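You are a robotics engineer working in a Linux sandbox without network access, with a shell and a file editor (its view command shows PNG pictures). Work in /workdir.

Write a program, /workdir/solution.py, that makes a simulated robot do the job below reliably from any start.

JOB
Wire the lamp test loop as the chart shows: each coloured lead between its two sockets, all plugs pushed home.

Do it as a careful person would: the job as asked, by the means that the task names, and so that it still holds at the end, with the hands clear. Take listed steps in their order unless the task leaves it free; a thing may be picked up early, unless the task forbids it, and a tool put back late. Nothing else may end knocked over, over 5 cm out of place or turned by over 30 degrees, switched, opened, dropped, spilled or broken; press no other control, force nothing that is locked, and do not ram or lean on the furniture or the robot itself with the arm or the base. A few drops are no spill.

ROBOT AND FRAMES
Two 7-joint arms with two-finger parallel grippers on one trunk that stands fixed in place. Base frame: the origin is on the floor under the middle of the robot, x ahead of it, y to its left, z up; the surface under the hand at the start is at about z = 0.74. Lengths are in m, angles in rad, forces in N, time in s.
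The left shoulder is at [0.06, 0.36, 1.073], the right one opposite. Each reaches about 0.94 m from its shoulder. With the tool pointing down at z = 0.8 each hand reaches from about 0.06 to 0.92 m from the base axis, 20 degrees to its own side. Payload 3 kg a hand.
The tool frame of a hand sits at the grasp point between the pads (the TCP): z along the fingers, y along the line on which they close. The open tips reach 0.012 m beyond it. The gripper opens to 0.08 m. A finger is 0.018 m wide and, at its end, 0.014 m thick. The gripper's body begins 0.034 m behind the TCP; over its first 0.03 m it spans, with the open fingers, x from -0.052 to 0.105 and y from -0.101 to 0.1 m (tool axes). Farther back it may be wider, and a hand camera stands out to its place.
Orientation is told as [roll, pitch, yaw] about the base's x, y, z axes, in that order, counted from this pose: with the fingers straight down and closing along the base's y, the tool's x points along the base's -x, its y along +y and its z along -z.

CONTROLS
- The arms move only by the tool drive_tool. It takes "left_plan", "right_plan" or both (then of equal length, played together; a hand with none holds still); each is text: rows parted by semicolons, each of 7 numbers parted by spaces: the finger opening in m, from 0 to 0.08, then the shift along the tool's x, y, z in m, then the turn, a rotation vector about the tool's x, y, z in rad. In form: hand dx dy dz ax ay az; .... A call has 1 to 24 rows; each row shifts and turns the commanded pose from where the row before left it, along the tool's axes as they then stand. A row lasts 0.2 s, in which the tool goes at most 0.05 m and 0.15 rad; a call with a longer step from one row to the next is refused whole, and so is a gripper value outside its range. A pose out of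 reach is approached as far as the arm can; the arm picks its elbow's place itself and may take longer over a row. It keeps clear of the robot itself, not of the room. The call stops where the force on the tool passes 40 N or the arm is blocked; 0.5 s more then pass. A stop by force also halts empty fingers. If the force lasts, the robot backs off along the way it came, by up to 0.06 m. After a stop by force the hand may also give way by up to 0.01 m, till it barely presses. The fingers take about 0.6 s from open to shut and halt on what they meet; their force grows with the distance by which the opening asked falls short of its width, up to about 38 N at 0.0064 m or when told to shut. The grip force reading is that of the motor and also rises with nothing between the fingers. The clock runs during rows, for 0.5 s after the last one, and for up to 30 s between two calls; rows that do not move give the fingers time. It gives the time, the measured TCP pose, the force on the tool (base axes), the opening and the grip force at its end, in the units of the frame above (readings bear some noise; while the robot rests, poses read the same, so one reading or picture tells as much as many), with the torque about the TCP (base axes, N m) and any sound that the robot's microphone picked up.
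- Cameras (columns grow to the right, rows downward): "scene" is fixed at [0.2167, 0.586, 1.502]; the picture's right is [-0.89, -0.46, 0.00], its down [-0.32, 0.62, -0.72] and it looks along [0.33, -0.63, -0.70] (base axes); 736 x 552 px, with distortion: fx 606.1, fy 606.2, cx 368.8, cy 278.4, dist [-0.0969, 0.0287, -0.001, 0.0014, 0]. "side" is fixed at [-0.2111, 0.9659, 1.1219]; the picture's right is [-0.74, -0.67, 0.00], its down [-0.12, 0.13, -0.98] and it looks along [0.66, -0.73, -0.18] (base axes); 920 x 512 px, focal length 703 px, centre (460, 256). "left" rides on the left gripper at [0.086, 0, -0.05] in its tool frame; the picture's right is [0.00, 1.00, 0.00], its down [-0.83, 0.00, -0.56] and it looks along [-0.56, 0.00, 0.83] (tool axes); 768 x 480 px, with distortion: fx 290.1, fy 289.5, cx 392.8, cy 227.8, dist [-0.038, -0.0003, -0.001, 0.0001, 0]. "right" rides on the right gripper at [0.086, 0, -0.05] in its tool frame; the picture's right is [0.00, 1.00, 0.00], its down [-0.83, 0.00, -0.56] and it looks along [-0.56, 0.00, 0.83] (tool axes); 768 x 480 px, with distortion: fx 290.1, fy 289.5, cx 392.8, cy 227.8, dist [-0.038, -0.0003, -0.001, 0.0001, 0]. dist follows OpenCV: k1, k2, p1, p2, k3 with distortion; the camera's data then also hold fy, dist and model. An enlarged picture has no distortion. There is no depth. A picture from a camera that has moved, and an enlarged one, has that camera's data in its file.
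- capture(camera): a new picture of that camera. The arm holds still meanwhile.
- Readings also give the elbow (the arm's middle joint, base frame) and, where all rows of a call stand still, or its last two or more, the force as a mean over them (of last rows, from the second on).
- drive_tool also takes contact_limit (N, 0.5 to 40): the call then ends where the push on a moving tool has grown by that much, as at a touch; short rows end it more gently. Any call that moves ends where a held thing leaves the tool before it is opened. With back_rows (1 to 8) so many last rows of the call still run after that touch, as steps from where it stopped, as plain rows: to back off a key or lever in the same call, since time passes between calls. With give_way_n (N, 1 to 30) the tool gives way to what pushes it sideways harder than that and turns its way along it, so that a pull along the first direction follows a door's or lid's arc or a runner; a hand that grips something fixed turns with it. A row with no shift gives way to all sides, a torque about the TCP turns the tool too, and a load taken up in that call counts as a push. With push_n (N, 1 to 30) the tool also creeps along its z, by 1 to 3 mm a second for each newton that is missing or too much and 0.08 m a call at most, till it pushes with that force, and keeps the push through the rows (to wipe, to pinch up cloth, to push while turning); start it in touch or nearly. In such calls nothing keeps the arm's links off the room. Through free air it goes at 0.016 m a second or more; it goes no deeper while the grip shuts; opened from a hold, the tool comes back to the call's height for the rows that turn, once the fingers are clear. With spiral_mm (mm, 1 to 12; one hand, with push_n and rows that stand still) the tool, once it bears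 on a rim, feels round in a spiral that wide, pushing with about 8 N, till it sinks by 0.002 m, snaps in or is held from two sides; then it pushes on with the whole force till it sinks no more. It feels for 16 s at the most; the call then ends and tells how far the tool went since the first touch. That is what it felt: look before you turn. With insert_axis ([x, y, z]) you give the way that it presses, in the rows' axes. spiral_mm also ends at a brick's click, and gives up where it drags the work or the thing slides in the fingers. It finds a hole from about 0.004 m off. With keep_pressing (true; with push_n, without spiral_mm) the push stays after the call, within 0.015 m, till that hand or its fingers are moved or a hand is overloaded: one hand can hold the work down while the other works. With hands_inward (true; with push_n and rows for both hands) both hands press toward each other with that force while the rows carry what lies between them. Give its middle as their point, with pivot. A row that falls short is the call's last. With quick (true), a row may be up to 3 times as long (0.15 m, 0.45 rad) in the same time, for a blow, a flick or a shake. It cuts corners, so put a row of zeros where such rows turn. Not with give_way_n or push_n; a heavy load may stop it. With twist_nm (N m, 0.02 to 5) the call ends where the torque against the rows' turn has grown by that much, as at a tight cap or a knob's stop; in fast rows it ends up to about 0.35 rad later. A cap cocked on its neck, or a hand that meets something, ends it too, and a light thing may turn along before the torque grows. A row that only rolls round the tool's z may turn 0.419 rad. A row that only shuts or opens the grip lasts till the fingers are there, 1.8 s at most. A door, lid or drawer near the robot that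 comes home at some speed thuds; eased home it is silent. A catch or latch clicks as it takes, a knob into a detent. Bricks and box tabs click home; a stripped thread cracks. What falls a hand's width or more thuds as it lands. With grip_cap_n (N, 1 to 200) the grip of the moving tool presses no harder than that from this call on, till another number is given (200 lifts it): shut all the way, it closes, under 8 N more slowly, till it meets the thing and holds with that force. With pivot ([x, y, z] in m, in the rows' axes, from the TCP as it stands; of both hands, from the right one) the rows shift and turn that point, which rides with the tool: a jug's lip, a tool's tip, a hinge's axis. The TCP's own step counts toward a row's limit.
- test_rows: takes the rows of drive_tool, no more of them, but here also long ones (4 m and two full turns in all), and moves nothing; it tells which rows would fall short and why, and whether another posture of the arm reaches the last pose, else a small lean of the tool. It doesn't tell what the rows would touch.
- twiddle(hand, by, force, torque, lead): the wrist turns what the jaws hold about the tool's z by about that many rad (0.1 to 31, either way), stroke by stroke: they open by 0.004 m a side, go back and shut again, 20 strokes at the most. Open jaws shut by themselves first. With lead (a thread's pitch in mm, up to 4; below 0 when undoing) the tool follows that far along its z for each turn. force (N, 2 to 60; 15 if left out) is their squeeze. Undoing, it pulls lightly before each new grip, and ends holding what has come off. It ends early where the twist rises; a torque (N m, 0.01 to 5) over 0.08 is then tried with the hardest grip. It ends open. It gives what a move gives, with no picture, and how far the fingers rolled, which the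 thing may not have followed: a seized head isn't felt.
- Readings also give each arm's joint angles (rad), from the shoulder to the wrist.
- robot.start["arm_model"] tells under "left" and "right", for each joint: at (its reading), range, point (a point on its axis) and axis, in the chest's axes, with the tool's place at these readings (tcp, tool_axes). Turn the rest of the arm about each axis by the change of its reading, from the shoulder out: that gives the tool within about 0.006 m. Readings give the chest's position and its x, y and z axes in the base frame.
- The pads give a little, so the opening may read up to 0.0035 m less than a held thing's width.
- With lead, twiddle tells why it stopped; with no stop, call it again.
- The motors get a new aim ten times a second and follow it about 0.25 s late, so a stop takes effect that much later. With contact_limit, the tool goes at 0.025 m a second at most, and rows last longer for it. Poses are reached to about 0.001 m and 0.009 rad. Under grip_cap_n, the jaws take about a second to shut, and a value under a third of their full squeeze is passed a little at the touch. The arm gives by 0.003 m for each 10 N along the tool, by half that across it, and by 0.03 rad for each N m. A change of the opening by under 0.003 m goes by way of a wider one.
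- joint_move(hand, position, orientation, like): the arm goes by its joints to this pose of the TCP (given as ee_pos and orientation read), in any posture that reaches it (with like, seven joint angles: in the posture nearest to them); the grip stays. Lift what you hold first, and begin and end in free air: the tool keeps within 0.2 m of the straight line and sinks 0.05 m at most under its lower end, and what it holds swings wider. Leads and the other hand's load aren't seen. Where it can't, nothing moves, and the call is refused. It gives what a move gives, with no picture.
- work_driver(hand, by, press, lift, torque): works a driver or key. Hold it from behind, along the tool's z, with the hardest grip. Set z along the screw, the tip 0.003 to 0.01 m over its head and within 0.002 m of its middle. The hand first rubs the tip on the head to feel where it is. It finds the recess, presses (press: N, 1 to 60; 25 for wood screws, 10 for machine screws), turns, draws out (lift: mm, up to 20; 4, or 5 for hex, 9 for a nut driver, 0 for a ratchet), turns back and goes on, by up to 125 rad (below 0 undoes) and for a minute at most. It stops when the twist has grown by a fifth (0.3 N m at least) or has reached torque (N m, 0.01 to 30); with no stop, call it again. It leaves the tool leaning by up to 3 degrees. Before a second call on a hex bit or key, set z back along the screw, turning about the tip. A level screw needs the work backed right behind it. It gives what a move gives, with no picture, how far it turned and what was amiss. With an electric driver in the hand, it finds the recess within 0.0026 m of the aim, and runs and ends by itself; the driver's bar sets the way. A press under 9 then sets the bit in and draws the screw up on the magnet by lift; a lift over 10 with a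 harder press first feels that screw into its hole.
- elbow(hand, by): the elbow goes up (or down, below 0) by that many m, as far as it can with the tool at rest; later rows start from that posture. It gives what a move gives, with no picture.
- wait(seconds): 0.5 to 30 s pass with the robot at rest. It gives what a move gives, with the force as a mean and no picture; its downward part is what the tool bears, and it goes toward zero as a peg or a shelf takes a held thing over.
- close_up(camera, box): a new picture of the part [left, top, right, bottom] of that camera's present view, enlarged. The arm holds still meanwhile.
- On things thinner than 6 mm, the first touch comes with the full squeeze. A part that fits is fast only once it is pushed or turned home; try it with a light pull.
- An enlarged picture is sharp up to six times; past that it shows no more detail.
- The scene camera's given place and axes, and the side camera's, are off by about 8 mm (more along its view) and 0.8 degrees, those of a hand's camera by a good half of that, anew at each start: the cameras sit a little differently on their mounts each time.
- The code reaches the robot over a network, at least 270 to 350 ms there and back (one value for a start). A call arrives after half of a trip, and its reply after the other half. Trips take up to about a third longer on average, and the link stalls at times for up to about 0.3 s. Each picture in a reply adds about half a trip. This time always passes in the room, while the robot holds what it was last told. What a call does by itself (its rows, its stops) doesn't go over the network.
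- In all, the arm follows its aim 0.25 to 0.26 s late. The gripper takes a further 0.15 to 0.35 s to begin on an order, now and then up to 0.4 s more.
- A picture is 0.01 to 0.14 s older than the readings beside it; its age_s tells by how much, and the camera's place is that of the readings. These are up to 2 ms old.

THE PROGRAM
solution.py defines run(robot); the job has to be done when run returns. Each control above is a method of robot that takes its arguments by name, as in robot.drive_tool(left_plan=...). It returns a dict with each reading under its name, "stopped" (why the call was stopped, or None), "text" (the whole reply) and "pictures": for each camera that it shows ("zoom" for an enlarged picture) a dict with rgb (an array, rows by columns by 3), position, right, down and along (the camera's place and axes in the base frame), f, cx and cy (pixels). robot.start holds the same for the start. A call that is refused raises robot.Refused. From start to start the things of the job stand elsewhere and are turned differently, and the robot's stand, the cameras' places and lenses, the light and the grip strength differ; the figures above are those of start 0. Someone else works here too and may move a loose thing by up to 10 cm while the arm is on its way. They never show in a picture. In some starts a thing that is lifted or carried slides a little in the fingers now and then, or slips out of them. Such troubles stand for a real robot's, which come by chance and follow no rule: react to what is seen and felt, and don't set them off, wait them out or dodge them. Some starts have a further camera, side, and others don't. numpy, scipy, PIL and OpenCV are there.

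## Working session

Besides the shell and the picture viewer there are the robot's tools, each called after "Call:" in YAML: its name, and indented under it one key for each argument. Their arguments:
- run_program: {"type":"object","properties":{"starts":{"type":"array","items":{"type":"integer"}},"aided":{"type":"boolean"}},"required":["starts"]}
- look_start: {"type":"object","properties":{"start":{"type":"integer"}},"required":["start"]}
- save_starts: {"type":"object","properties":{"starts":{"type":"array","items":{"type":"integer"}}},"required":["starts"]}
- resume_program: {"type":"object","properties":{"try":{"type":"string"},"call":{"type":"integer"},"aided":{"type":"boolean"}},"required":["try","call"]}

Start 0 reads:
time_s: 0.0
left_ee_pos: [0.5377, 0.241, 1.1179]
left_orientation: [0.0, 0.0, 0.0]
left_contact_force: [-0.4, 0.2, -0.1]
left_ft_torque: [0.0, -0.02, 0.0]
left_width: 0.0798
left_grasp_force: 0.0
left_joint angles: [0.127, -0.199, 0.11, 2.171, 0.024, 1.169, 0.227]
left_elbow: [0.0784, 0.3508, 1.3991]
right_ee_pos: [0.4685, -0.2294, 1.0484]
right_orientation: [0.0, 0.0, 0.0]
right_contact_force: [-0.7, 0.1, 0.4]
right_ft_torque: [0.01, 0.0, 0.01]
right_width: 0.08
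right_grasp_force: 0.1
right_joint angles: [0.182, -0.333, 0.122, 2.487, 0.049, 0.986, 0.271]
right_elbow: [0.0338, -0.3539, 1.3984]
chest position: [-0.0, -0.0002, 1.073]
chest axes: [[1.0, 0.0004, 0.0], [-0.0004, 1.0, 0.0], [0.0, 0.0, 1.0]]
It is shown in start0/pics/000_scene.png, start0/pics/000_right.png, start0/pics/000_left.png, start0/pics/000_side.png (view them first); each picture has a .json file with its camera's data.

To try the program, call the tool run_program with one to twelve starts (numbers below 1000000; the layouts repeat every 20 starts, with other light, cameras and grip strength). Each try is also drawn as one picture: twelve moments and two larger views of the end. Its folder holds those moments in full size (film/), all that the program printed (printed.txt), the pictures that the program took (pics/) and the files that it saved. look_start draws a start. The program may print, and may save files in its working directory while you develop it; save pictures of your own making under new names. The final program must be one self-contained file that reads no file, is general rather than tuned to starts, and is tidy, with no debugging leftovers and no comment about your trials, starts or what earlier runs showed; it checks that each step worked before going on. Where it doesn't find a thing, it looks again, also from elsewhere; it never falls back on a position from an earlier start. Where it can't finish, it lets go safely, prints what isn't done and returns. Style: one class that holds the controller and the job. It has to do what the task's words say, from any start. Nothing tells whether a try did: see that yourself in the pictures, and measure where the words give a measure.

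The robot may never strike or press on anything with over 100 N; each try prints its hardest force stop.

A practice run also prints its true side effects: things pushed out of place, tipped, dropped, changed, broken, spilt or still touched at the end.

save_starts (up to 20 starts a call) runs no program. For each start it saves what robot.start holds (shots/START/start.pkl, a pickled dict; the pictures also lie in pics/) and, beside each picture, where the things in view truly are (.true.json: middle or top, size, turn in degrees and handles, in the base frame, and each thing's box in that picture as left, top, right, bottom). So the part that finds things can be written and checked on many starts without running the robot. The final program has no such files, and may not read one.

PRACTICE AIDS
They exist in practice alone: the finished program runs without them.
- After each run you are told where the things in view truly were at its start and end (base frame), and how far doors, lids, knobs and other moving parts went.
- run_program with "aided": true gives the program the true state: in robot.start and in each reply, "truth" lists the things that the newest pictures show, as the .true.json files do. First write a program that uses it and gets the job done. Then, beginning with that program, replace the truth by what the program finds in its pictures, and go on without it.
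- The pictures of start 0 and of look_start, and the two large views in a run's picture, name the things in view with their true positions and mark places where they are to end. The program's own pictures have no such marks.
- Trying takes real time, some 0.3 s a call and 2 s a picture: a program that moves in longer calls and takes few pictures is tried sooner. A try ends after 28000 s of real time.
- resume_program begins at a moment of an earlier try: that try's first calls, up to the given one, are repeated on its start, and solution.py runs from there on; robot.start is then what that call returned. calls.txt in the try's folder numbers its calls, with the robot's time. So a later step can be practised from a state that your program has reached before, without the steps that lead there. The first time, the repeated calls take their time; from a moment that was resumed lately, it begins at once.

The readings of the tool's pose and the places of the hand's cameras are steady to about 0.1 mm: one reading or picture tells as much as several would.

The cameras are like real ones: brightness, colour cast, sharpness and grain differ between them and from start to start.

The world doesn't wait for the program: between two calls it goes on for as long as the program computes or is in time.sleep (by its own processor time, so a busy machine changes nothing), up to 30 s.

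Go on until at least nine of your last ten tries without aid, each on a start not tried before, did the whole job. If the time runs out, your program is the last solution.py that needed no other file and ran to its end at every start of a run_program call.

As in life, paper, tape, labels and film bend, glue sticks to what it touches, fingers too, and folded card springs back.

```bash
cd /workdir && ls -laR . | head -50 && cat start0/pics/*.json; nproc; free -g; python3 -c "import cv2, scipy, numpy; print(cv2.__version__, scipy.__version__, numpy.__version__)"
```

```text
.:
total 16
drwxr-xr-x  4 agent agent 4096 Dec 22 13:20 .
drwxr-xr-x 22 root  root  4096 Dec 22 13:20 ..
drwxr-xr-x  2 agent agent 4096 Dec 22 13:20 pics
drwxr-xr-x  3 agent agent 4096 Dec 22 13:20 start0

./pics:
total 8
drwxr-xr-x 2 agent agent 4096 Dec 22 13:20 .
drwxr-xr-x 4 agent agent 4096 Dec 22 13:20 ..

./start0:
total 12
drwxr-xr-x 3 agent agent 4096 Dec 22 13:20 .
drwxr-xr-x 4 agent agent 4096 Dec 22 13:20 ..
drwxr-xr-x 2 agent agent 4096 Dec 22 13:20 pics

./start0/pics:
total 1996
drwxr-xr-x 2 agent agent   4096 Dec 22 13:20 .
drwxr-xr-x 3 agent agent   4096 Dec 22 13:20 ..
-rw-r--r-- 1 agent agent    273 Jan  1  1970 000_left.json
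-rw-r--r-- 1 agent agent 468059 Jan  1  1970 000_left.png
-rw-r--r-- 1 agent agent    273 Jan  1  1970 000_right.json
-rw-r--r-- 1 agent agent 446894 Jan  1  1970 000_right.png
-rw-r--r-- 1 agent agent    275 Jan  1  1970 000_scene.json
-rw-r--r-- 1 agent agent 513661 Jan  1  1970 000_scene.png
-rw-r--r-- 1 agent agent    199 Jan  1  1970 000_side.json
-rw-r--r-- 1 agent agent 581575 Jan  1  1970 000_side.png
{"position": [0.4511, 0.2414, 1.1685], "right": [-0.0008, 1.0, 0.0005], "down": [0.8273, 0.0004, 0.5619], "along": [0.5619, 0.0009, -0.8273], "f": 290.1, "cx": 392.8, "cy": 227.8, "fy": 289.5, "dist": [-0.038, -0.0003, -0.001, 0.0001, 0], "model": "radial", "age_s": 0.048}{"position": [0.3823, -0.2295, 1.0988], "right": [-0.001, 1.0, 0.0003], "down": [0.8273, 0.0006, 0.5618], "along": [0.5618, 0.0008, -0.8273], "f": 290.1, "cx": 392.8, "cy": 227.8, "fy": 289.5, "dist": [-0.038, -0.0003, -0.001, 0.0001, 0], "model": "radial", "age_s": 0.028}{"position": [0.2167, 0.586, 1.502], "right": [-0.8856, -0.4645, 0.0], "down": [-0.3241, 0.6179, -0.7163], "along": [0.3327, -0.6344, -0.6978], "f": 606.1, "cx": 368.8, "cy": 278.4, "fy": 606.2, "dist": [-0.0969, 0.0287, -0.001, 0.0014, 0], "model": "radial", "age_s": 0.095}{"position": [-0.2111, 0.9659, 1.1219], "right": [-0.7389, -0.6738, 0.0], "down": [-0.1182, 0.1296, -0.9845], "along": [0.6633, -0.7275, -0.1754], "f": 703.4, "cx": 460.0, "cy": 256.0, "age_s": 0.07}2
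               total        used        free      shared  buff/cache   available
Mem:               3           0           3           0           0           3
Swap:              0           0           0
4.12.0 1.16.1 2.3.5
```

View /workdir/start0/pics/000_scene.png

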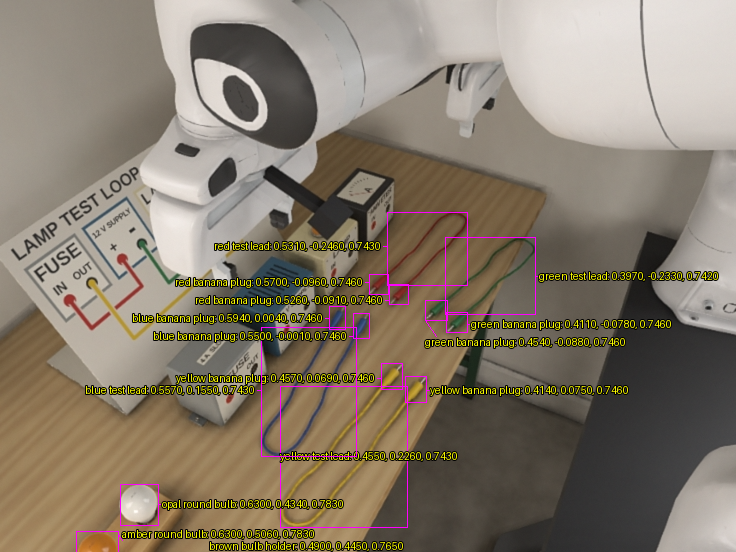

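View /workdir/start0/pics/000_right.png

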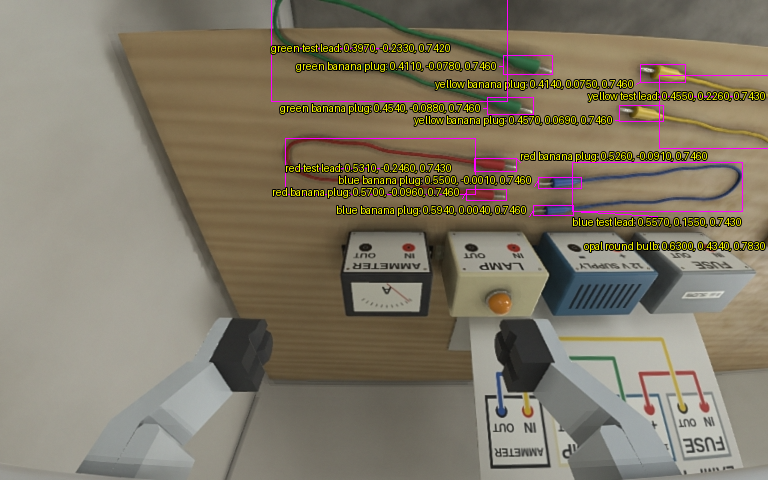

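View /workdir/start0/pics/000_left.png

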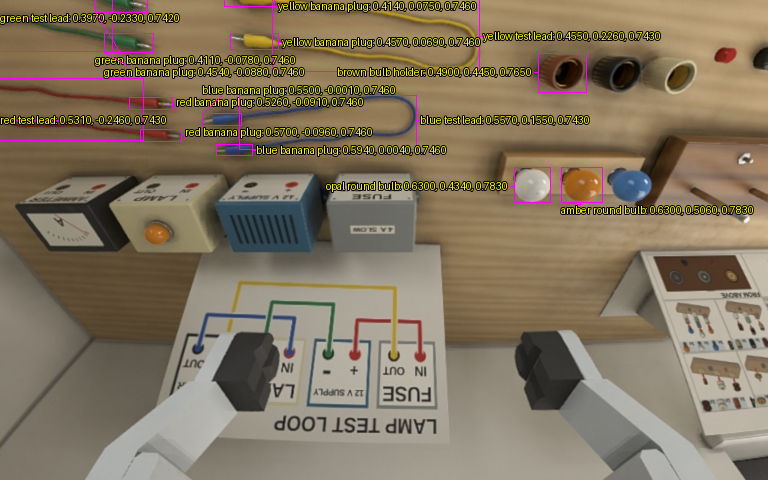

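View /workdir/start0/pics/000_side.png

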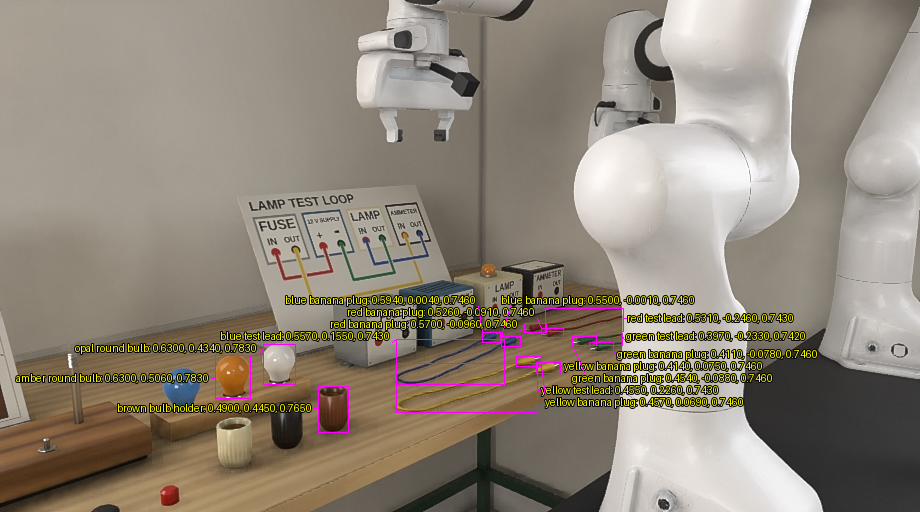

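Call:
save_starts:
  starts: [0,1,2,3,4,5,6,7,8,9,10,11,12,13,14,15,16,17,18,19]

```text
shots/0: start.pkl, pics/000_scene.true.json, pics/000_right.true.json, pics/000_left.true.json, pics/000_side.true.json
shots/1: start.pkl, pics/000_scene.true.json, pics/000_right.true.json, pics/000_left.true.json, pics/000_side.true.json
shots/2: start.pkl, pics/000_scene.true.json, pics/000_right.true.json, pics/000_left.true.json, pics/000_side.true.json
shots/3: start.pkl, pics/000_scene.true.json, pics/000_right.true.json, pics/000_left.true.json, pics/000_side.true.json
shots/4: start.pkl, pics/000_scene.true.json, pics/000_right.true.json, pics/000_left.true.json, pics/000_side.true.json
shots/5: start.pkl, pics/000_scene.true.json, pics/000_right.true.json, pics/000_left.true.json, pics/000_side.true.json
shots/6: start.pkl, pics/000_scene.true.json, pics/000_right.true.json, pics/000_left.true.json, pics/000_side.true.json
shots/7: start.pkl, pics/000_scene.true.json, pics/000_right.true.json, pics/000_left.true.json, pics/000_side.true.json
shots/8: start.pkl, pics/000_scene.true.json, pics/000_right.true.json, pics/000_left.true.json, pics/000_side.true.json
shots/9: start.pkl, pics/000_scene.true.json, pics/000_right.true.json, pics/000_left.true.json, pics/000_side.true.json
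shots/10: start.pkl, pics/000_scene.true.json, pics/000_right.true.json, pics/000_left.true.json, pics/000_side.true.json
shots/11: start.pkl, pics/000_scene.true.json, pics/000_right.true.json, pics/000_left.true.json, pics/000_side.true.json
shots/12: start.pkl, pics/000_scene.true.json, pics/000_right.true.json, pics/000_left.true.json, pics/000_side.true.json
shots/13: start.pkl, pics/000_scene.true.json, pics/000_right.true.json, pics/000_left.true.json, pics/000_side.true.json
shots/14: start.pkl, pics/000_scene.true.json, pics/000_right.true.json, pics/000_left.true.json, pics/000_side.true.json
shots/15: start.pkl, pics/000_scene.true.json, pics/000_right.true.json, pics/000_left.true.json, pics/000_side.true.json
shots/16: start.pkl, pics/000_scene.true.json, pics/000_right.true.json, pics/000_left.true.json, pics/000_side.true.json
shots/17: start.pkl, pics/000_scene.true.json, pics/000_right.true.json, pics/000_left.true.json, pics/000_side.true.json
shots/18: start.pkl, pics/000_scene.true.json, pics/000_right.true.json, pics/000_left.true.json, pics/000_side.true.json
shots/19: start.pkl, pics/000_scene.true.json, pics/000_right.true.json, pics/000_left.true.json, pics/000_side.true.json
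```

```bash
cd /workdir && ls shots/0 shots/0/pics; cat shots/0/pics/000_right.true.json; echo; python3 -c "
import pickle
s=pickle.load(open('shots/0/start.pkl','rb'))
for k,v in s.items():
    if k=='pictures':
        for c,p in v.items(): print(c,{a:(b if a!='rgb' else b.shape) for a,b in p.items()})
    else: print(k,v)
"
```

```text
shots/0:
pics
start.pkl

shots/0/pics:
000_left.json
000_left.png
000_left.true.json
000_right.json
000_right.png
000_right.true.json
000_scene.json
000_scene.png
000_scene.true.json
000_side.json
000_side.png
000_side.true.json
{"time_s": 0.0, "things": [{"name": "red test lead", "centre": [0.531, -0.246, 0.743], "corners": [[0.503, -0.353, 0.742], [0.534, -0.357, 0.742], [0.567, -0.122, 0.746], [0.523, -0.117, 0.746]], "top_z": 0.746, "box": [285, 138, 475, 194]}, {"name": "red banana plug", "centre": [0.526, -0.091, 0.746], "size": [0.013, 0.013, 0.054], "yaw": 87.0, "tilt": 90, "foot_top_z": [0.74, 0.753], "box": [474, 158, 516, 171]}, {"name": "red banana plug", "centre": [0.57, -0.096, 0.746], "size": [0.013, 0.013, 0.054], "yaw": 66.0, "tilt": 90, "foot_top_z": [0.74, 0.753], "box": [466, 189, 506, 200]}, {"name": "yellow test lead", "centre": [0.455, 0.226, 0.743], "corners": [[0.417, 0.102, 0.746], [0.461, 0.096, 0.746], [0.484, 0.339, 0.742], [0.455, 0.34, 0.742]], "top_z": 0.746, "box": [659, 75, 816, 148]}, {"name": "yellow banana plug", "centre": [0.414, 0.075, 0.746], "size": [0.013, 0.013, 0.054], "yaw": 104.0, "tilt": 90, "foot_top_z": [0.74, 0.753], "box": [640, 64, 685, 82]}, {"name": "yellow banana plug", "centre": [0.457, 0.069, 0.746], "size": [0.013, 0.013, 0.054], "yaw": 83.0, "tilt": 90, "foot_top_z": [0.74, 0.753], "box": [619, 105, 663, 121]}, {"name": "blue test lead", "centre": [0.557, 0.155, 0.743], "corners":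 [[0.533, 0.265, 0.742], [0.548, 0.026, 0.746], [0.591, 0.031, 0.746], [0.566, 0.265, 0.742]], "top_z": 0.746, "box": [572, 162, 742, 211]}, {"name": "blue banana plug", "centre": [0.55, -0.001, 0.746], "size": [0.013, 0.013, 0.054], "yaw": 96.0, "tilt": 90, "foot_top_z": [0.74, 0.753], "box": [538, 177, 581, 188]}, {"name": "blue banana plug", "centre": [0.594, 0.004, 0.746], "size": [0.013, 0.013, 0.054], "yaw": 85.0, "tilt": 90, "foot_top_z": [0.74, 0.753], "box": [533, 205, 573, 215]}, {"name": "green test lead", "centre": [0.397, -0.233, 0.742], "corners": [[0.352, -0.333, 0.739], [0.387, -0.344, 0.742], [0.448, -0.114, 0.746], [0.405, -0.104, 0.746]], "top_z": 0.746, "box": [271, -9, 507, 101]}, {"name": "green banana plug", "centre": [0.411, -0.078, 0.746], "size": [0.013, 0.013, 0.054], "yaw": -5.0, "tilt": 90, "foot_top_z": [0.74, 0.753], "box": [503, 55, 552, 74]}, {"name": "green banana plug", "centre": [0.454, -0.088, 0.746], "size": [0.013, 0.013, 0.054], "yaw": 2.0, "tilt": 90, "foot_top_z": [0.74, 0.753], "box": [487, 97, 533, 114]}, {"name": "opal round bulb", "centre": [0.63, 0.434, 0.783], "size": [0.044, 0.045, 0.076], "yaw": 90.0, "tilt": 0, "foot_top_z": [0.745, 0.821], "box": [795, 231, 818, 264]}, {"name": "brown bulb holder", "centre": [0.49, 0.445, 0.765], "size": [0.038, 0.038, 0.05], "yaw": 90.0, "tilt": 0, "foot_top_z": [0.74, 0.79]}, {"name": "amber round bulb", "centre": [0.63, 0.506, 0.783], "size": [0.044, 0.045, 0.076], "yaw": 90.0, "tilt": 0, "foot_top_z": [0.745, 0.821]}]}
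stopped None
text time_s: 0.0
left_ee_pos: [0.5377, 0.241, 1.1179]
left_orientation: [0.0, 0.0, 0.0]
left_contact_force: [-0.4, 0.2, -0.1]
left_ft_torque: [0.0, -0.02, 0.0]
left_width: 0.0798
left_grasp_force: 0.0
left_joint angles: [0.127, -0.199, 0.11, 2.171, 0.024, 1.169, 0.227]
left_elbow: [0.0784, 0.3508, 1.3991]
right_ee_pos: [0.4685, -0.2294, 1.0484]
right_orientation: [0.0, 0.0, 0.0]
right_contact_force: [-0.7, 0.1, 0.4]
right_ft_torque: [0.01, 0.0, 0.01]
right_width: 0.08
right_grasp_force: 0.1
right_joint angles: [0.182, -0.333, 0.122, 2.487, 0.049, 0.986, 0.271]
right_elbow: [0.0338, -0.3539, 1.3984]
chest position: [-0.0, -0.0002, 1.073]
chest axes: [[1.0, 0.0004, 0.0], [-0.0004, 1.0, 0.0], [0.0, 0.0, 1.0]]
time_s 0.0
left_ee_pos [0.5377, 0.241, 1.1179]
left_orientation [0.0, 0.0, 0.0]
left_contact_force [-0.4, 0.2, -0.1]
left_ft_torque [0.0, -0.02, 0.0]
left_width 0.0798
left_grasp_force 0.0
left_joint angles [0.127, -0.199, 0.11, 2.171, 0.024, 1.169, 0.227]
left_elbow [0.0784, 0.3508, 1.3991]
right_ee_pos [0.4685, -0.2294, 1.0484]
right_orientation [0.0, 0.0, 0.0]
right_contact_force [-0.7, 0.1, 0.4]
right_ft_torque [0.01, 0.0, 0.01]
right_width 0.08
right_grasp_force 0.1
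right_joint angles [0.182, -0.333, 0.122, 2.487, 0.049, 0.986, 0.271]
right_elbow [0.0338, -0.3539, 1.3984]
chest position [-0.0, -0.0002, 1.073]
chest axes [[1.0, 0.0004, 0.0], [-0.0004, 1.0, 0.0], [0.0, 0.0, 1.0]]
scene {'position': array([0.2167, 0.586 , 1.502 ]), 'right': array([-0.8856, -0.4645,  0.    ]), 'down': array([-0.3241,  0.6179, -0.7163]), 'along': array([ 0.3327, -0.6344, -0.6978]), 'f': 606.1, 'cx': 368.8, 'cy': 278.4, 'fy': 606.2, 'dist': array([-0.0969,  0.0287, -0.001 ,  0.0014,  0.    ]), 'model': 'radial', 'age_s': 0.095, 'rgb': (552, 736, 3)}
right {'position': array([ 0.3823, -0.2295,  1.0988]), 'right': array([-1.e-03,  1.e+00,  3.e-04]), 'down': array([8.273e-01, 6.000e-04, 5.618e-01]), 'along': array([ 5.618e-01,  8.000e-04, -8.273e-01]), 'f': 290.1, 'cx': 392.8, 'cy': 227.8, 'fy': 289.5, 'dist': array([-0.038 , -0.0003, -0.001 ,  0.0001,  0.    ]), 'model': 'radial', 'age_s': 0.028, 'rgb': (480, 768, 3)}
left {'position': array([0.4511, 0.2414, 1.1685]), 'right': array([-8.e-04,  1.e+00,  5.e-04]), 'down': array([8.273e-01, 4.000e-04, 5.619e-01]), 'along': array([ 0.5619,  0.0009, -0.8273]), 'f': 290.1, 'cx': 392.8, 'cy': 227.8, 'fy': 289.5, 'dist': array([-0.038 , -0.0003, -0.001 ,  0.0001,  0.    ]), 'model': 'radial', 'age_s': 0.048, 'rgb': (480, 768, 3)}
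side {'position': array([-0.2111,  0.9659,  1.1219]), 'right': array([-0.7389, -0.6738,  0.    ]), 'down': array([-0.1182,  0.1296, -0.9845]), 'along': array([ 0.6633, -0.7275, -0.1754]), 'f': 703.4, 'cx': 460.0, 'cy': 256.0, 'age_s': 0.07, 'rgb': (512, 920, 3)}
arm_model {'left': {'at': [0.12689, -0.19949, 0.11013, 2.17067, 0.02374, 1.1692, 0.22619], 'range': [[-2.86234, 2.86234], [-1.72788, 1.72788], [-2.86234, 2.86234], [0.10472, 3.03687], [-2.86234, 2.86234], [-0.57596, 3.12414], [-3.64774, 2.07694]], 'point': [[0.06, 0.36, 0.0], [0.06, 0.36, 0.0], [-0.0021, 0.3679, 0.3097], [0.0764, 0.3488, 0.326], [0.4519, 0.2605, 0.2518], [0.4519, 0.2605, 0.2518], [0.5377, 0.2408, 0.1449]], 'axis': [[0.0, 0.0, -1.0], [0.1266, 0.992, 0.0], [0.1966, -0.0251, -0.9802], [0.2328, 0.9723, 0.0218], [-0.8971, 0.206, 0.3908], [0.2238, 0.9746, 0.0], [-0.0001, 0.0, 1.0]], 'slides': [False, False, False, False, False, False, False], 'tcp': [0.5377, 0.2408, 0.0449], 'tool_axes': [[-1.0, -0.0005, -0.0001], [-0.0005, 1.0, 0.0], [0.0001, 0.0, -1.0]]}, 'right': {'at': [0.18151, -0.33388, 0.12287, 2.48709, 0.04817, 0.98681, 0.2707], 'range': [[-2.86234, 2.86234], [-1.72788, 1.72788], [-2.86234, 2.86234], [0.10472, 3.03687], [-2.86234, 2.86234], [-0.57596, 3.12414], [-3.64774, 2.07694]], 'point': [[0.06, -0.36, 0.0], [0.06, -0.36, 0.0], [-0.0419, -0.3787, 0.2985], [0.0324, -0.3548, 0.3254], [0.3837, -0.253, 0.1824], [0.3837, -0.253, 0.1824], [0.4685, -0.2295, 0.0754]], 'axis': [[0.0, 0.0, 1.0], [-0.1806, 0.9836, 0.0], [-0.3224, -0.0592, 0.9448], [-0.2931, 0.9553, -0.0402], [0.8037, 0.2234, -0.5515], [-0.2678, 0.9635, 0.0], [-0.0001, -0.0001, -1.0]], 'slides': [False, False, False, False, False, False, False], 'tcp': [0.4685, -0.2295, -0.0246], 'tool_axes': [[-1.0, -0.0004, 0.0001], [-0.0004, 1.0, -0.0001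], [-0.0001, -0.0001, -1.0]]}}
```

```bash
cd /workdir && mkdir -p tmp && cat > mont.py <<'E'
import pickle,numpy as np,cv2,sys
def mont(ims,n):
    while len(ims)%n: ims.append(np.zeros_like(ims[0]))
    return np.vstack([np.hstack(ims[i:i+n]) for i in range(0,len(ims),n)])
if __name__=='__main__':
  for g in range(5):
    ims=[]
    for i in range(g*4,g*4+4):
        s=pickle.load(open(f'shots/{i}/start.pkl','rb'))
        for c in ('left','right'):
            im=np.ascontiguousarray(s['pictures'][c]['rgb'][::-1,::-1,::-1])
            cv2.putText(im,f'{i} {c}',(10,30),0,1,(0,0,255),2)
            ims.append(im)
        print(i,s['left_ee_pos'],s['right_ee_pos'],s['chest position'],list(s['pictures']),s['pictures']['left']['f'],s['pictures']['right']['f'],s['pictures']['scene']['position'],s['pictures']['left']['rgb'].shape)
    cv2.imwrite(f'tmp/m{g}.png',mont(ims,2))
E
python3 mont.py
```

```text
0 [0.5377, 0.241, 1.1179] [0.4685, -0.2294, 1.0484] [-0.0, -0.0002, 1.073] ['scene', 'right', 'left', 'side'] 290.1 290.1 [0.2167 0.586  1.502 ] (480, 768, 3)
1 [0.5528, 0.1897, 1.1171] [0.5417, -0.2405, 1.0403] [-0.0001, -0.0001, 1.073] ['scene', 'right', 'left', 'side'] 290.1 290.1 [0.2288 0.6222 1.4203] (480, 768, 3)
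2 [0.6185, 0.22, 1.0298] [0.5836, -0.2099, 1.0787] [0.0002, -0.0001, 1.073] ['scene', 'right', 'left', 'side'] 290.1 290.1 [0.3405 0.6987 1.3255] (480, 768, 3)
3 [0.5713, 0.1887, 1.0771] [0.4307, -0.3371, 1.1135] [-0.0, 0.0, 1.0728] ['scene', 'right', 'left', 'side'] 290.1 290.1 [-0.0305  1.2238  1.7185] (480, 768, 3)
4 [0.5836, 0.2342, 1.0361] [0.5134, -0.2612, 1.0819] [0.0001, -0.0, 1.073] ['scene', 'right', 'left', 'side'] 290.1 290.1 [0.1923 0.5796 1.4454] (480, 768, 3)
5 [0.5545, 0.2245, 1.0441] [0.6126, -0.257, 1.0211] [-0.0001, 0.0, 1.0728] ['scene', 'right', 'left', 'side'] 290.1 290.1 [0.2098 0.7165 1.2381] (480, 768, 3)
6 [0.5464, 0.1233, 1.0748] [0.477, -0.2689, 1.0287] [-0.0001, 0.0, 1.0732] ['scene', 'right', 'left', 'side'] 290.1 290.1 [0.1414 0.7182 1.1864] (480, 768, 3)
7 [0.5915, 0.2377, 1.1072] [0.5414, -0.2246, 1.1089] [-0.0001, -0.0001, 1.0731] ['scene', 'right', 'left', 'side'] 290.1 290.1 [0.2016 0.9051 1.6319] (480, 768, 3)
8 [0.4729, 0.2076, 1.1122] [0.5374, -0.2139, 1.1102] [-0.0001, 0.0001, 1.0729] ['scene', 'right', 'left', 'side'] 290.1 290.1 [0.2792 0.8324 1.1074] (480, 768, 3)
9 [0.5748, 0.3015, 1.018] [0.6229, -0.2713, 1.0401] [0.0001, 0.0, 1.073] ['scene', 'right', 'left', 'side'] 290.1 290.1 [0.2371 0.7045 1.1632] (480, 768, 3)
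10 [0.526, 0.2327, 1.1083] [0.5015, -0.2136, 1.0649] [0.0001, 0.0, 1.073] ['scene', 'right', 'left', 'side'] 290.1 290.1 [0.3972 0.6747 1.3579] (480, 768, 3)
11 [0.4995, 0.2227, 1.0681] [0.5394, -0.3013, 1.0338] [-0.0001, 0.0003, 1.073] ['scene', 'right', 'left', 'side'] 290.1 290.1 [0.1887 0.6714 1.1198] (480, 768, 3)
12 [0.6586, 0.2084, 1.041] [0.469, -0.2529, 1.1081] [-0.0001, 0.0, 1.073] ['scene', 'right', 'left', 'side'] 290.1 290.1 [ 0.3553 -0.1156  1.731 ] (480, 768, 3)
13 [0.4889, 0.2062, 1.087] [0.5388, -0.2006, 1.0303] [-0.0001, -0.0001, 1.073] ['scene', 'right', 'left', 'side'] 290.1 290.1 [0.1772 0.6127 1.3928] (480, 768, 3)
14 [0.568, 0.1775, 1.0357] [0.5033, -0.2647, 1.0914] [-0.0, 0.0, 1.0728] ['scene', 'right', 'left', 'side'] 290.1 290.1 [0.2972 0.7424 1.1421] (480, 768, 3)
15 [0.5441, 0.2059, 1.0862] [0.5045, -0.2196, 1.0282] [-0.0001, 0.0, 1.0731] ['scene', 'right', 'left', 'side'] 290.1 290.1 [0.3165 0.6298 1.4453] (480, 768, 3)
16 [0.6681, 0.1626, 1.1159] [0.6124, -0.3228, 1.0962] [0.0001, -0.0002, 1.0729] ['scene', 'right', 'left', 'side'] 290.1 290.1 [0.2758 0.5188 1.5035] (480, 768, 3)
17 [0.6371, 0.1939, 1.0762] [0.5829, -0.3362, 1.1051] [0.0001, 0.0, 1.0728] ['scene', 'right', 'left', 'side'] 290.1 290.1 [0.1659 0.5807 1.2545] (480, 768, 3)
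18 [0.5177, 0.2349, 1.0309] [0.588, -0.2432, 1.0922] [0.0001, -0.0001, 1.0729] ['scene', 'right', 'left', 'side'] 290.1 290.1 [0.0828 0.6561 1.3733] (480, 768, 3)
19 [0.5985, 0.2564, 1.0608] [0.503, -0.2496, 1.0733] [-0.0001, 0.0, 1.073] ['scene', 'right', 'left', 'side'] 290.1 290.1 [ 0.2516 -0.1304  2.0552] (480, 768, 3)
```

View /workdir/tmp/m0.png

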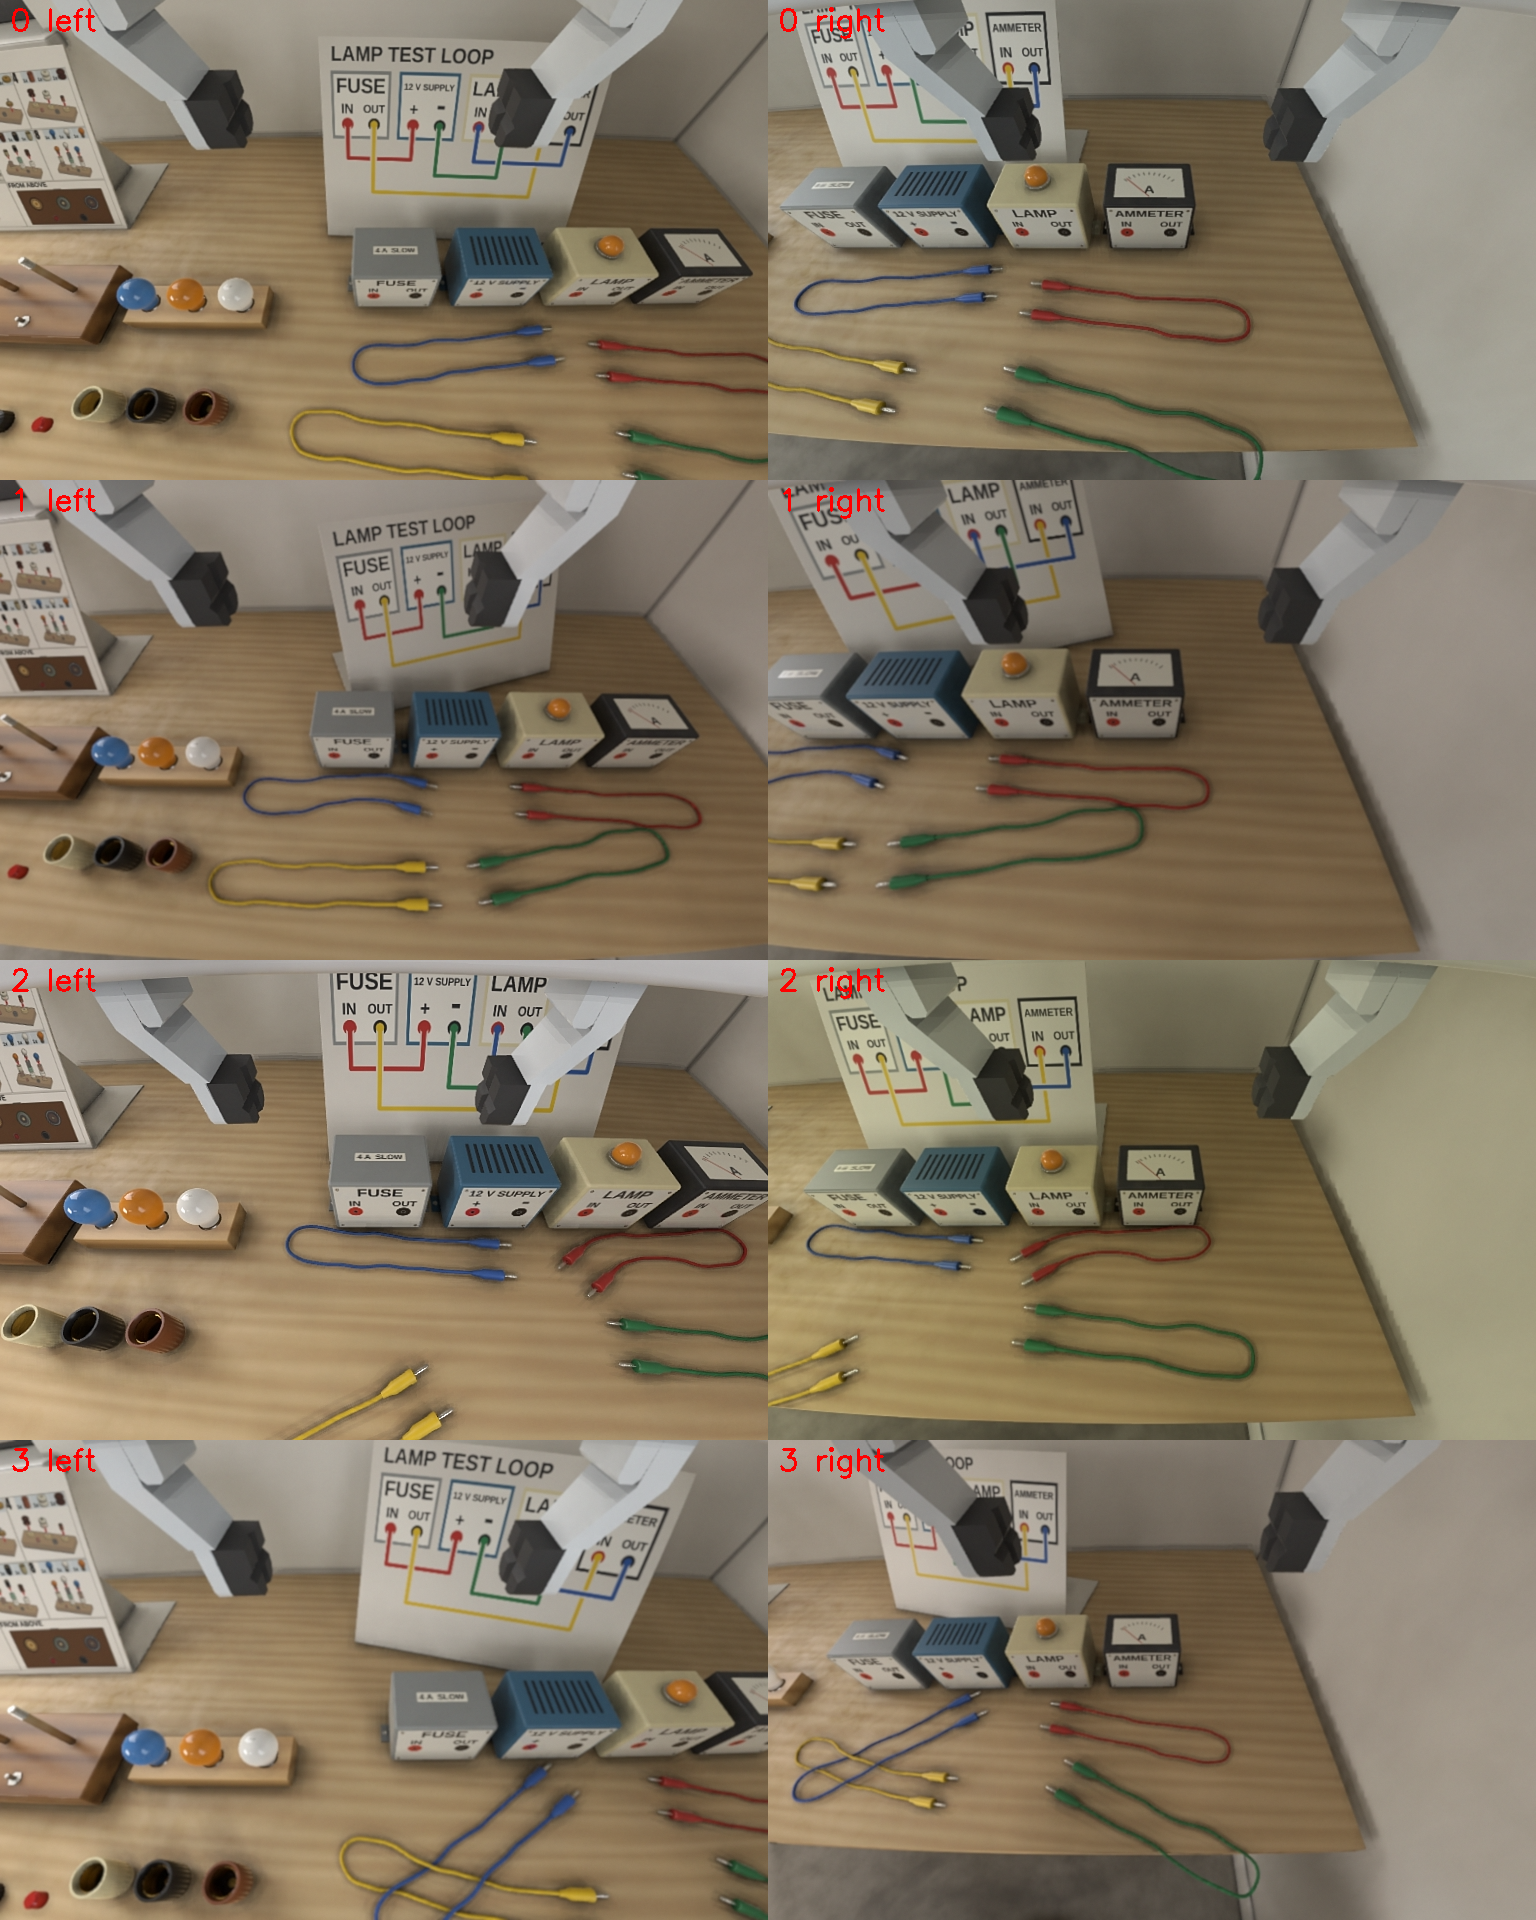

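```bash
cd /workdir && python3 -c "
import pickle,numpy as np,cv2
from mont import mont
ims=[]
for i in range(4,20):
    s=pickle.load(open(f'shots/{i}/start.pkl','rb'))
    im=np.ascontiguousarray(s['pictures']['right']['rgb'][::-1,::-1,::-1][:,:560])
    im=cv2.resize(im,None,fx=.8,fy=.8,interpolation=cv2.INTER_AREA)
    cv2.putText(im,f'{i}',(10,30),0,1,(0,0,255),2)
    ims.append(im)
cv2.imwrite('tmp/m.png',mont(ims,4))
import json,glob
for i in range(20):
    T={}
    for f in glob.glob(f'shots/{i}/pics/*.true.json'):
        for t in json.load(open(f))['things']:
            T[(t['name'],tuple(t.get('centre',t.get('top',[]))))]=t
    print(i,' '.join(f'{k[0][0]}{k[1]}'.replace(' ','') for k in sorted(T) if 'plug' in k[0]), set(k[0] for k in T if 'plug' not in k[0] and 'lead' not in k[0] and 'bulb' not in k[0]))
"
```

```text
0 b(0.55,-0.001,0.746) b(0.594,0.004,0.746) g(0.411,-0.078,0.746) g(0.454,-0.088,0.746) r(0.526,-0.091,0.746) r(0.57,-0.096,0.746) y(0.414,0.075,0.746) y(0.457,0.069,0.746) set()
1 b(0.614,0.122,0.746) b(0.657,0.109,0.746) g(0.496,0.023,0.746) g(0.54,0.03,0.746) r(0.605,-0.054,0.746) r(0.649,-0.058,0.746) y(0.491,0.123,0.746) y(0.534,0.123,0.746) set()
2 b(0.665,0.068,0.746) b(0.709,0.064,0.746) g(0.559,-0.072,0.746) g(0.603,-0.077,0.746) r(0.652,-0.062,0.746) r(0.689,-0.037,0.746) y(0.514,0.164,0.746) y(0.551,0.185,0.746) set()
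3 b(0.573,-0.051,0.746) b(0.61,-0.026,0.746) g(0.45,-0.22,0.746) g(0.489,-0.24,0.746) r(0.553,-0.195,0.746) r(0.596,-0.204,0.746) y(0.438,-0.033,0.746) y(0.474,-0.037,0.746) set()
4 b(0.542,0.033,0.746) b(0.582,0.059,0.746) g(0.414,0.019,0.746) g(0.458,0.017,0.746) r(0.54,-0.139,0.746) r(0.581,-0.125,0.746) y(0.404,0.096,0.746) y(0.464,0.094,0.746) {'wiring chart'}
5 b(0.618,0.021,0.746) b(0.656,-0.001,0.746) g(0.478,0.018,0.746) g(0.517,-0.004,0.746) r(0.598,-0.139,0.746) r(0.641,-0.145,0.746) y(0.465,0.156,0.746) y(0.508,0.166,0.746) set()
6 b(0.482,0.075,0.746) b(0.526,0.078,0.746) g(0.425,-0.026,0.746) g(0.467,-0.017,0.746) r(0.501,-0.117,0.746) r(0.546,-0.117,0.746) y(0.401,0.105,0.746) y(0.445,0.111,0.746) {'wiring chart'}
7 b(0.589,0.098,0.746) b(0.623,0.098,0.746) g(0.495,-0.002,0.746) g(0.539,-0.007,0.746) r(0.582,-0.101,0.746) r(0.624,-0.114,0.746) y(0.461,0.123,0.746) y(0.506,0.118,0.746) set()
8 b(0.619,0.112,0.746) b(0.661,0.101,0.746) g(0.5,0.017,0.746) g(0.539,0.037,0.746) r(0.587,-0.073,0.746) r(0.63,-0.054,0.746) y(0.503,0.166,0.746) y(0.546,0.173,0.746) set()
9 b(0.653,0.022,0.746) b(0.697,0.02,0.746) g(0.549,-0.143,0.746) g(0.59,-0.159,0.746) r(0.657,-0.057,0.746) r(0.701,-0.065,0.746) y(0.531,0.078,0.746) y(0.575,0.079,0.746) set()
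10 b(0.721,0.107,0.746) b(0.765,0.1,0.746) g(0.61,-0.043,0.746) g(0.654,-0.05,0.746) r(0.713,-0.116,0.746) r(0.757,-0.122,0.746) y(0.564,0.069,0.746) y(0.607,0.078,0.746) set()
11 b(0.609,0.04,0.746) b(0.652,0.034,0.746) g(0.645,-0.166,0.746) g(0.692,-0.169,0.746) r(0.628,-0.084,0.746) r(0.67,-0.109,0.746) y(0.523,0.106,0.746) y(0.567,0.107,0.746) set()
12 b(0.601,-0.007,0.746) b(0.645,-0.009,0.746) g(0.511,-0.073,0.746) g(0.555,-0.068,0.746) r(0.625,-0.182,0.746) r(0.668,-0.172,0.746) y(0.634,-0.084,0.746) y(0.676,-0.097,0.746) set()
13 b(0.56,0.109,0.746) b(0.604,0.107,0.746) g(0.553,0.031,0.746) g(0.589,0.005,0.746) r(0.524,-0.088,0.746) r(0.559,-0.114,0.746) y(0.42,0.049,0.746) y(0.463,0.06,0.746) {'wiring chart'}
14 b(0.576,0.007,0.746) b(0.617,0.004,0.746) g(0.504,-0.092,0.746) g(0.545,-0.109,0.746) r(0.607,-0.155,0.746) r(0.65,-0.164,0.746) y(0.487,0.006,0.746) y(0.517,0.012,0.746) set()
15 b(0.573,0.009,0.746) b(0.617,0.005,0.746) g(0.495,-0.027,0.746) g(0.539,-0.028,0.746) r(0.614,-0.078,0.746) r(0.657,-0.092,0.746) y(0.489,0.075,0.746) y(0.518,0.088,0.746) set()
16 b(0.616,-0.024,0.746) b(0.66,-0.01,0.746) g(0.486,-0.105,0.746) g(0.527,-0.122,0.746) r(0.624,-0.154,0.746) r(0.668,-0.153,0.746) y(0.478,0.012,0.746) y(0.519,-0.013,0.746) {'wiring chart'}
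17 b(0.514,-0.043,0.746) b(0.553,-0.063,0.746) g(0.453,-0.217,0.746) g(0.497,-0.22,0.746) r(0.549,-0.147,0.746) r(0.592,-0.151,0.746) y(0.408,0.006,0.746) y(0.452,-0.001,0.746) set()
18 b(0.485,0.155,0.746) b(0.528,0.15,0.746) g(0.435,0.025,0.746) g(0.474,0.047,0.746) r(0.488,-0.06,0.746) r(0.525,-0.083,0.746) y(0.396,0.161,0.746) y(0.437,0.174,0.746) set()
19 b(0.651,0.167,0.746) b(0.692,0.15,0.746) g(0.515,-0.106,0.746) g(0.558,-0.113,0.746) r(0.623,-0.073,0.746) r(0.667,-0.076,0.746) y(0.518,0.063,0.746) y(0.56,0.053,0.746) set()
```

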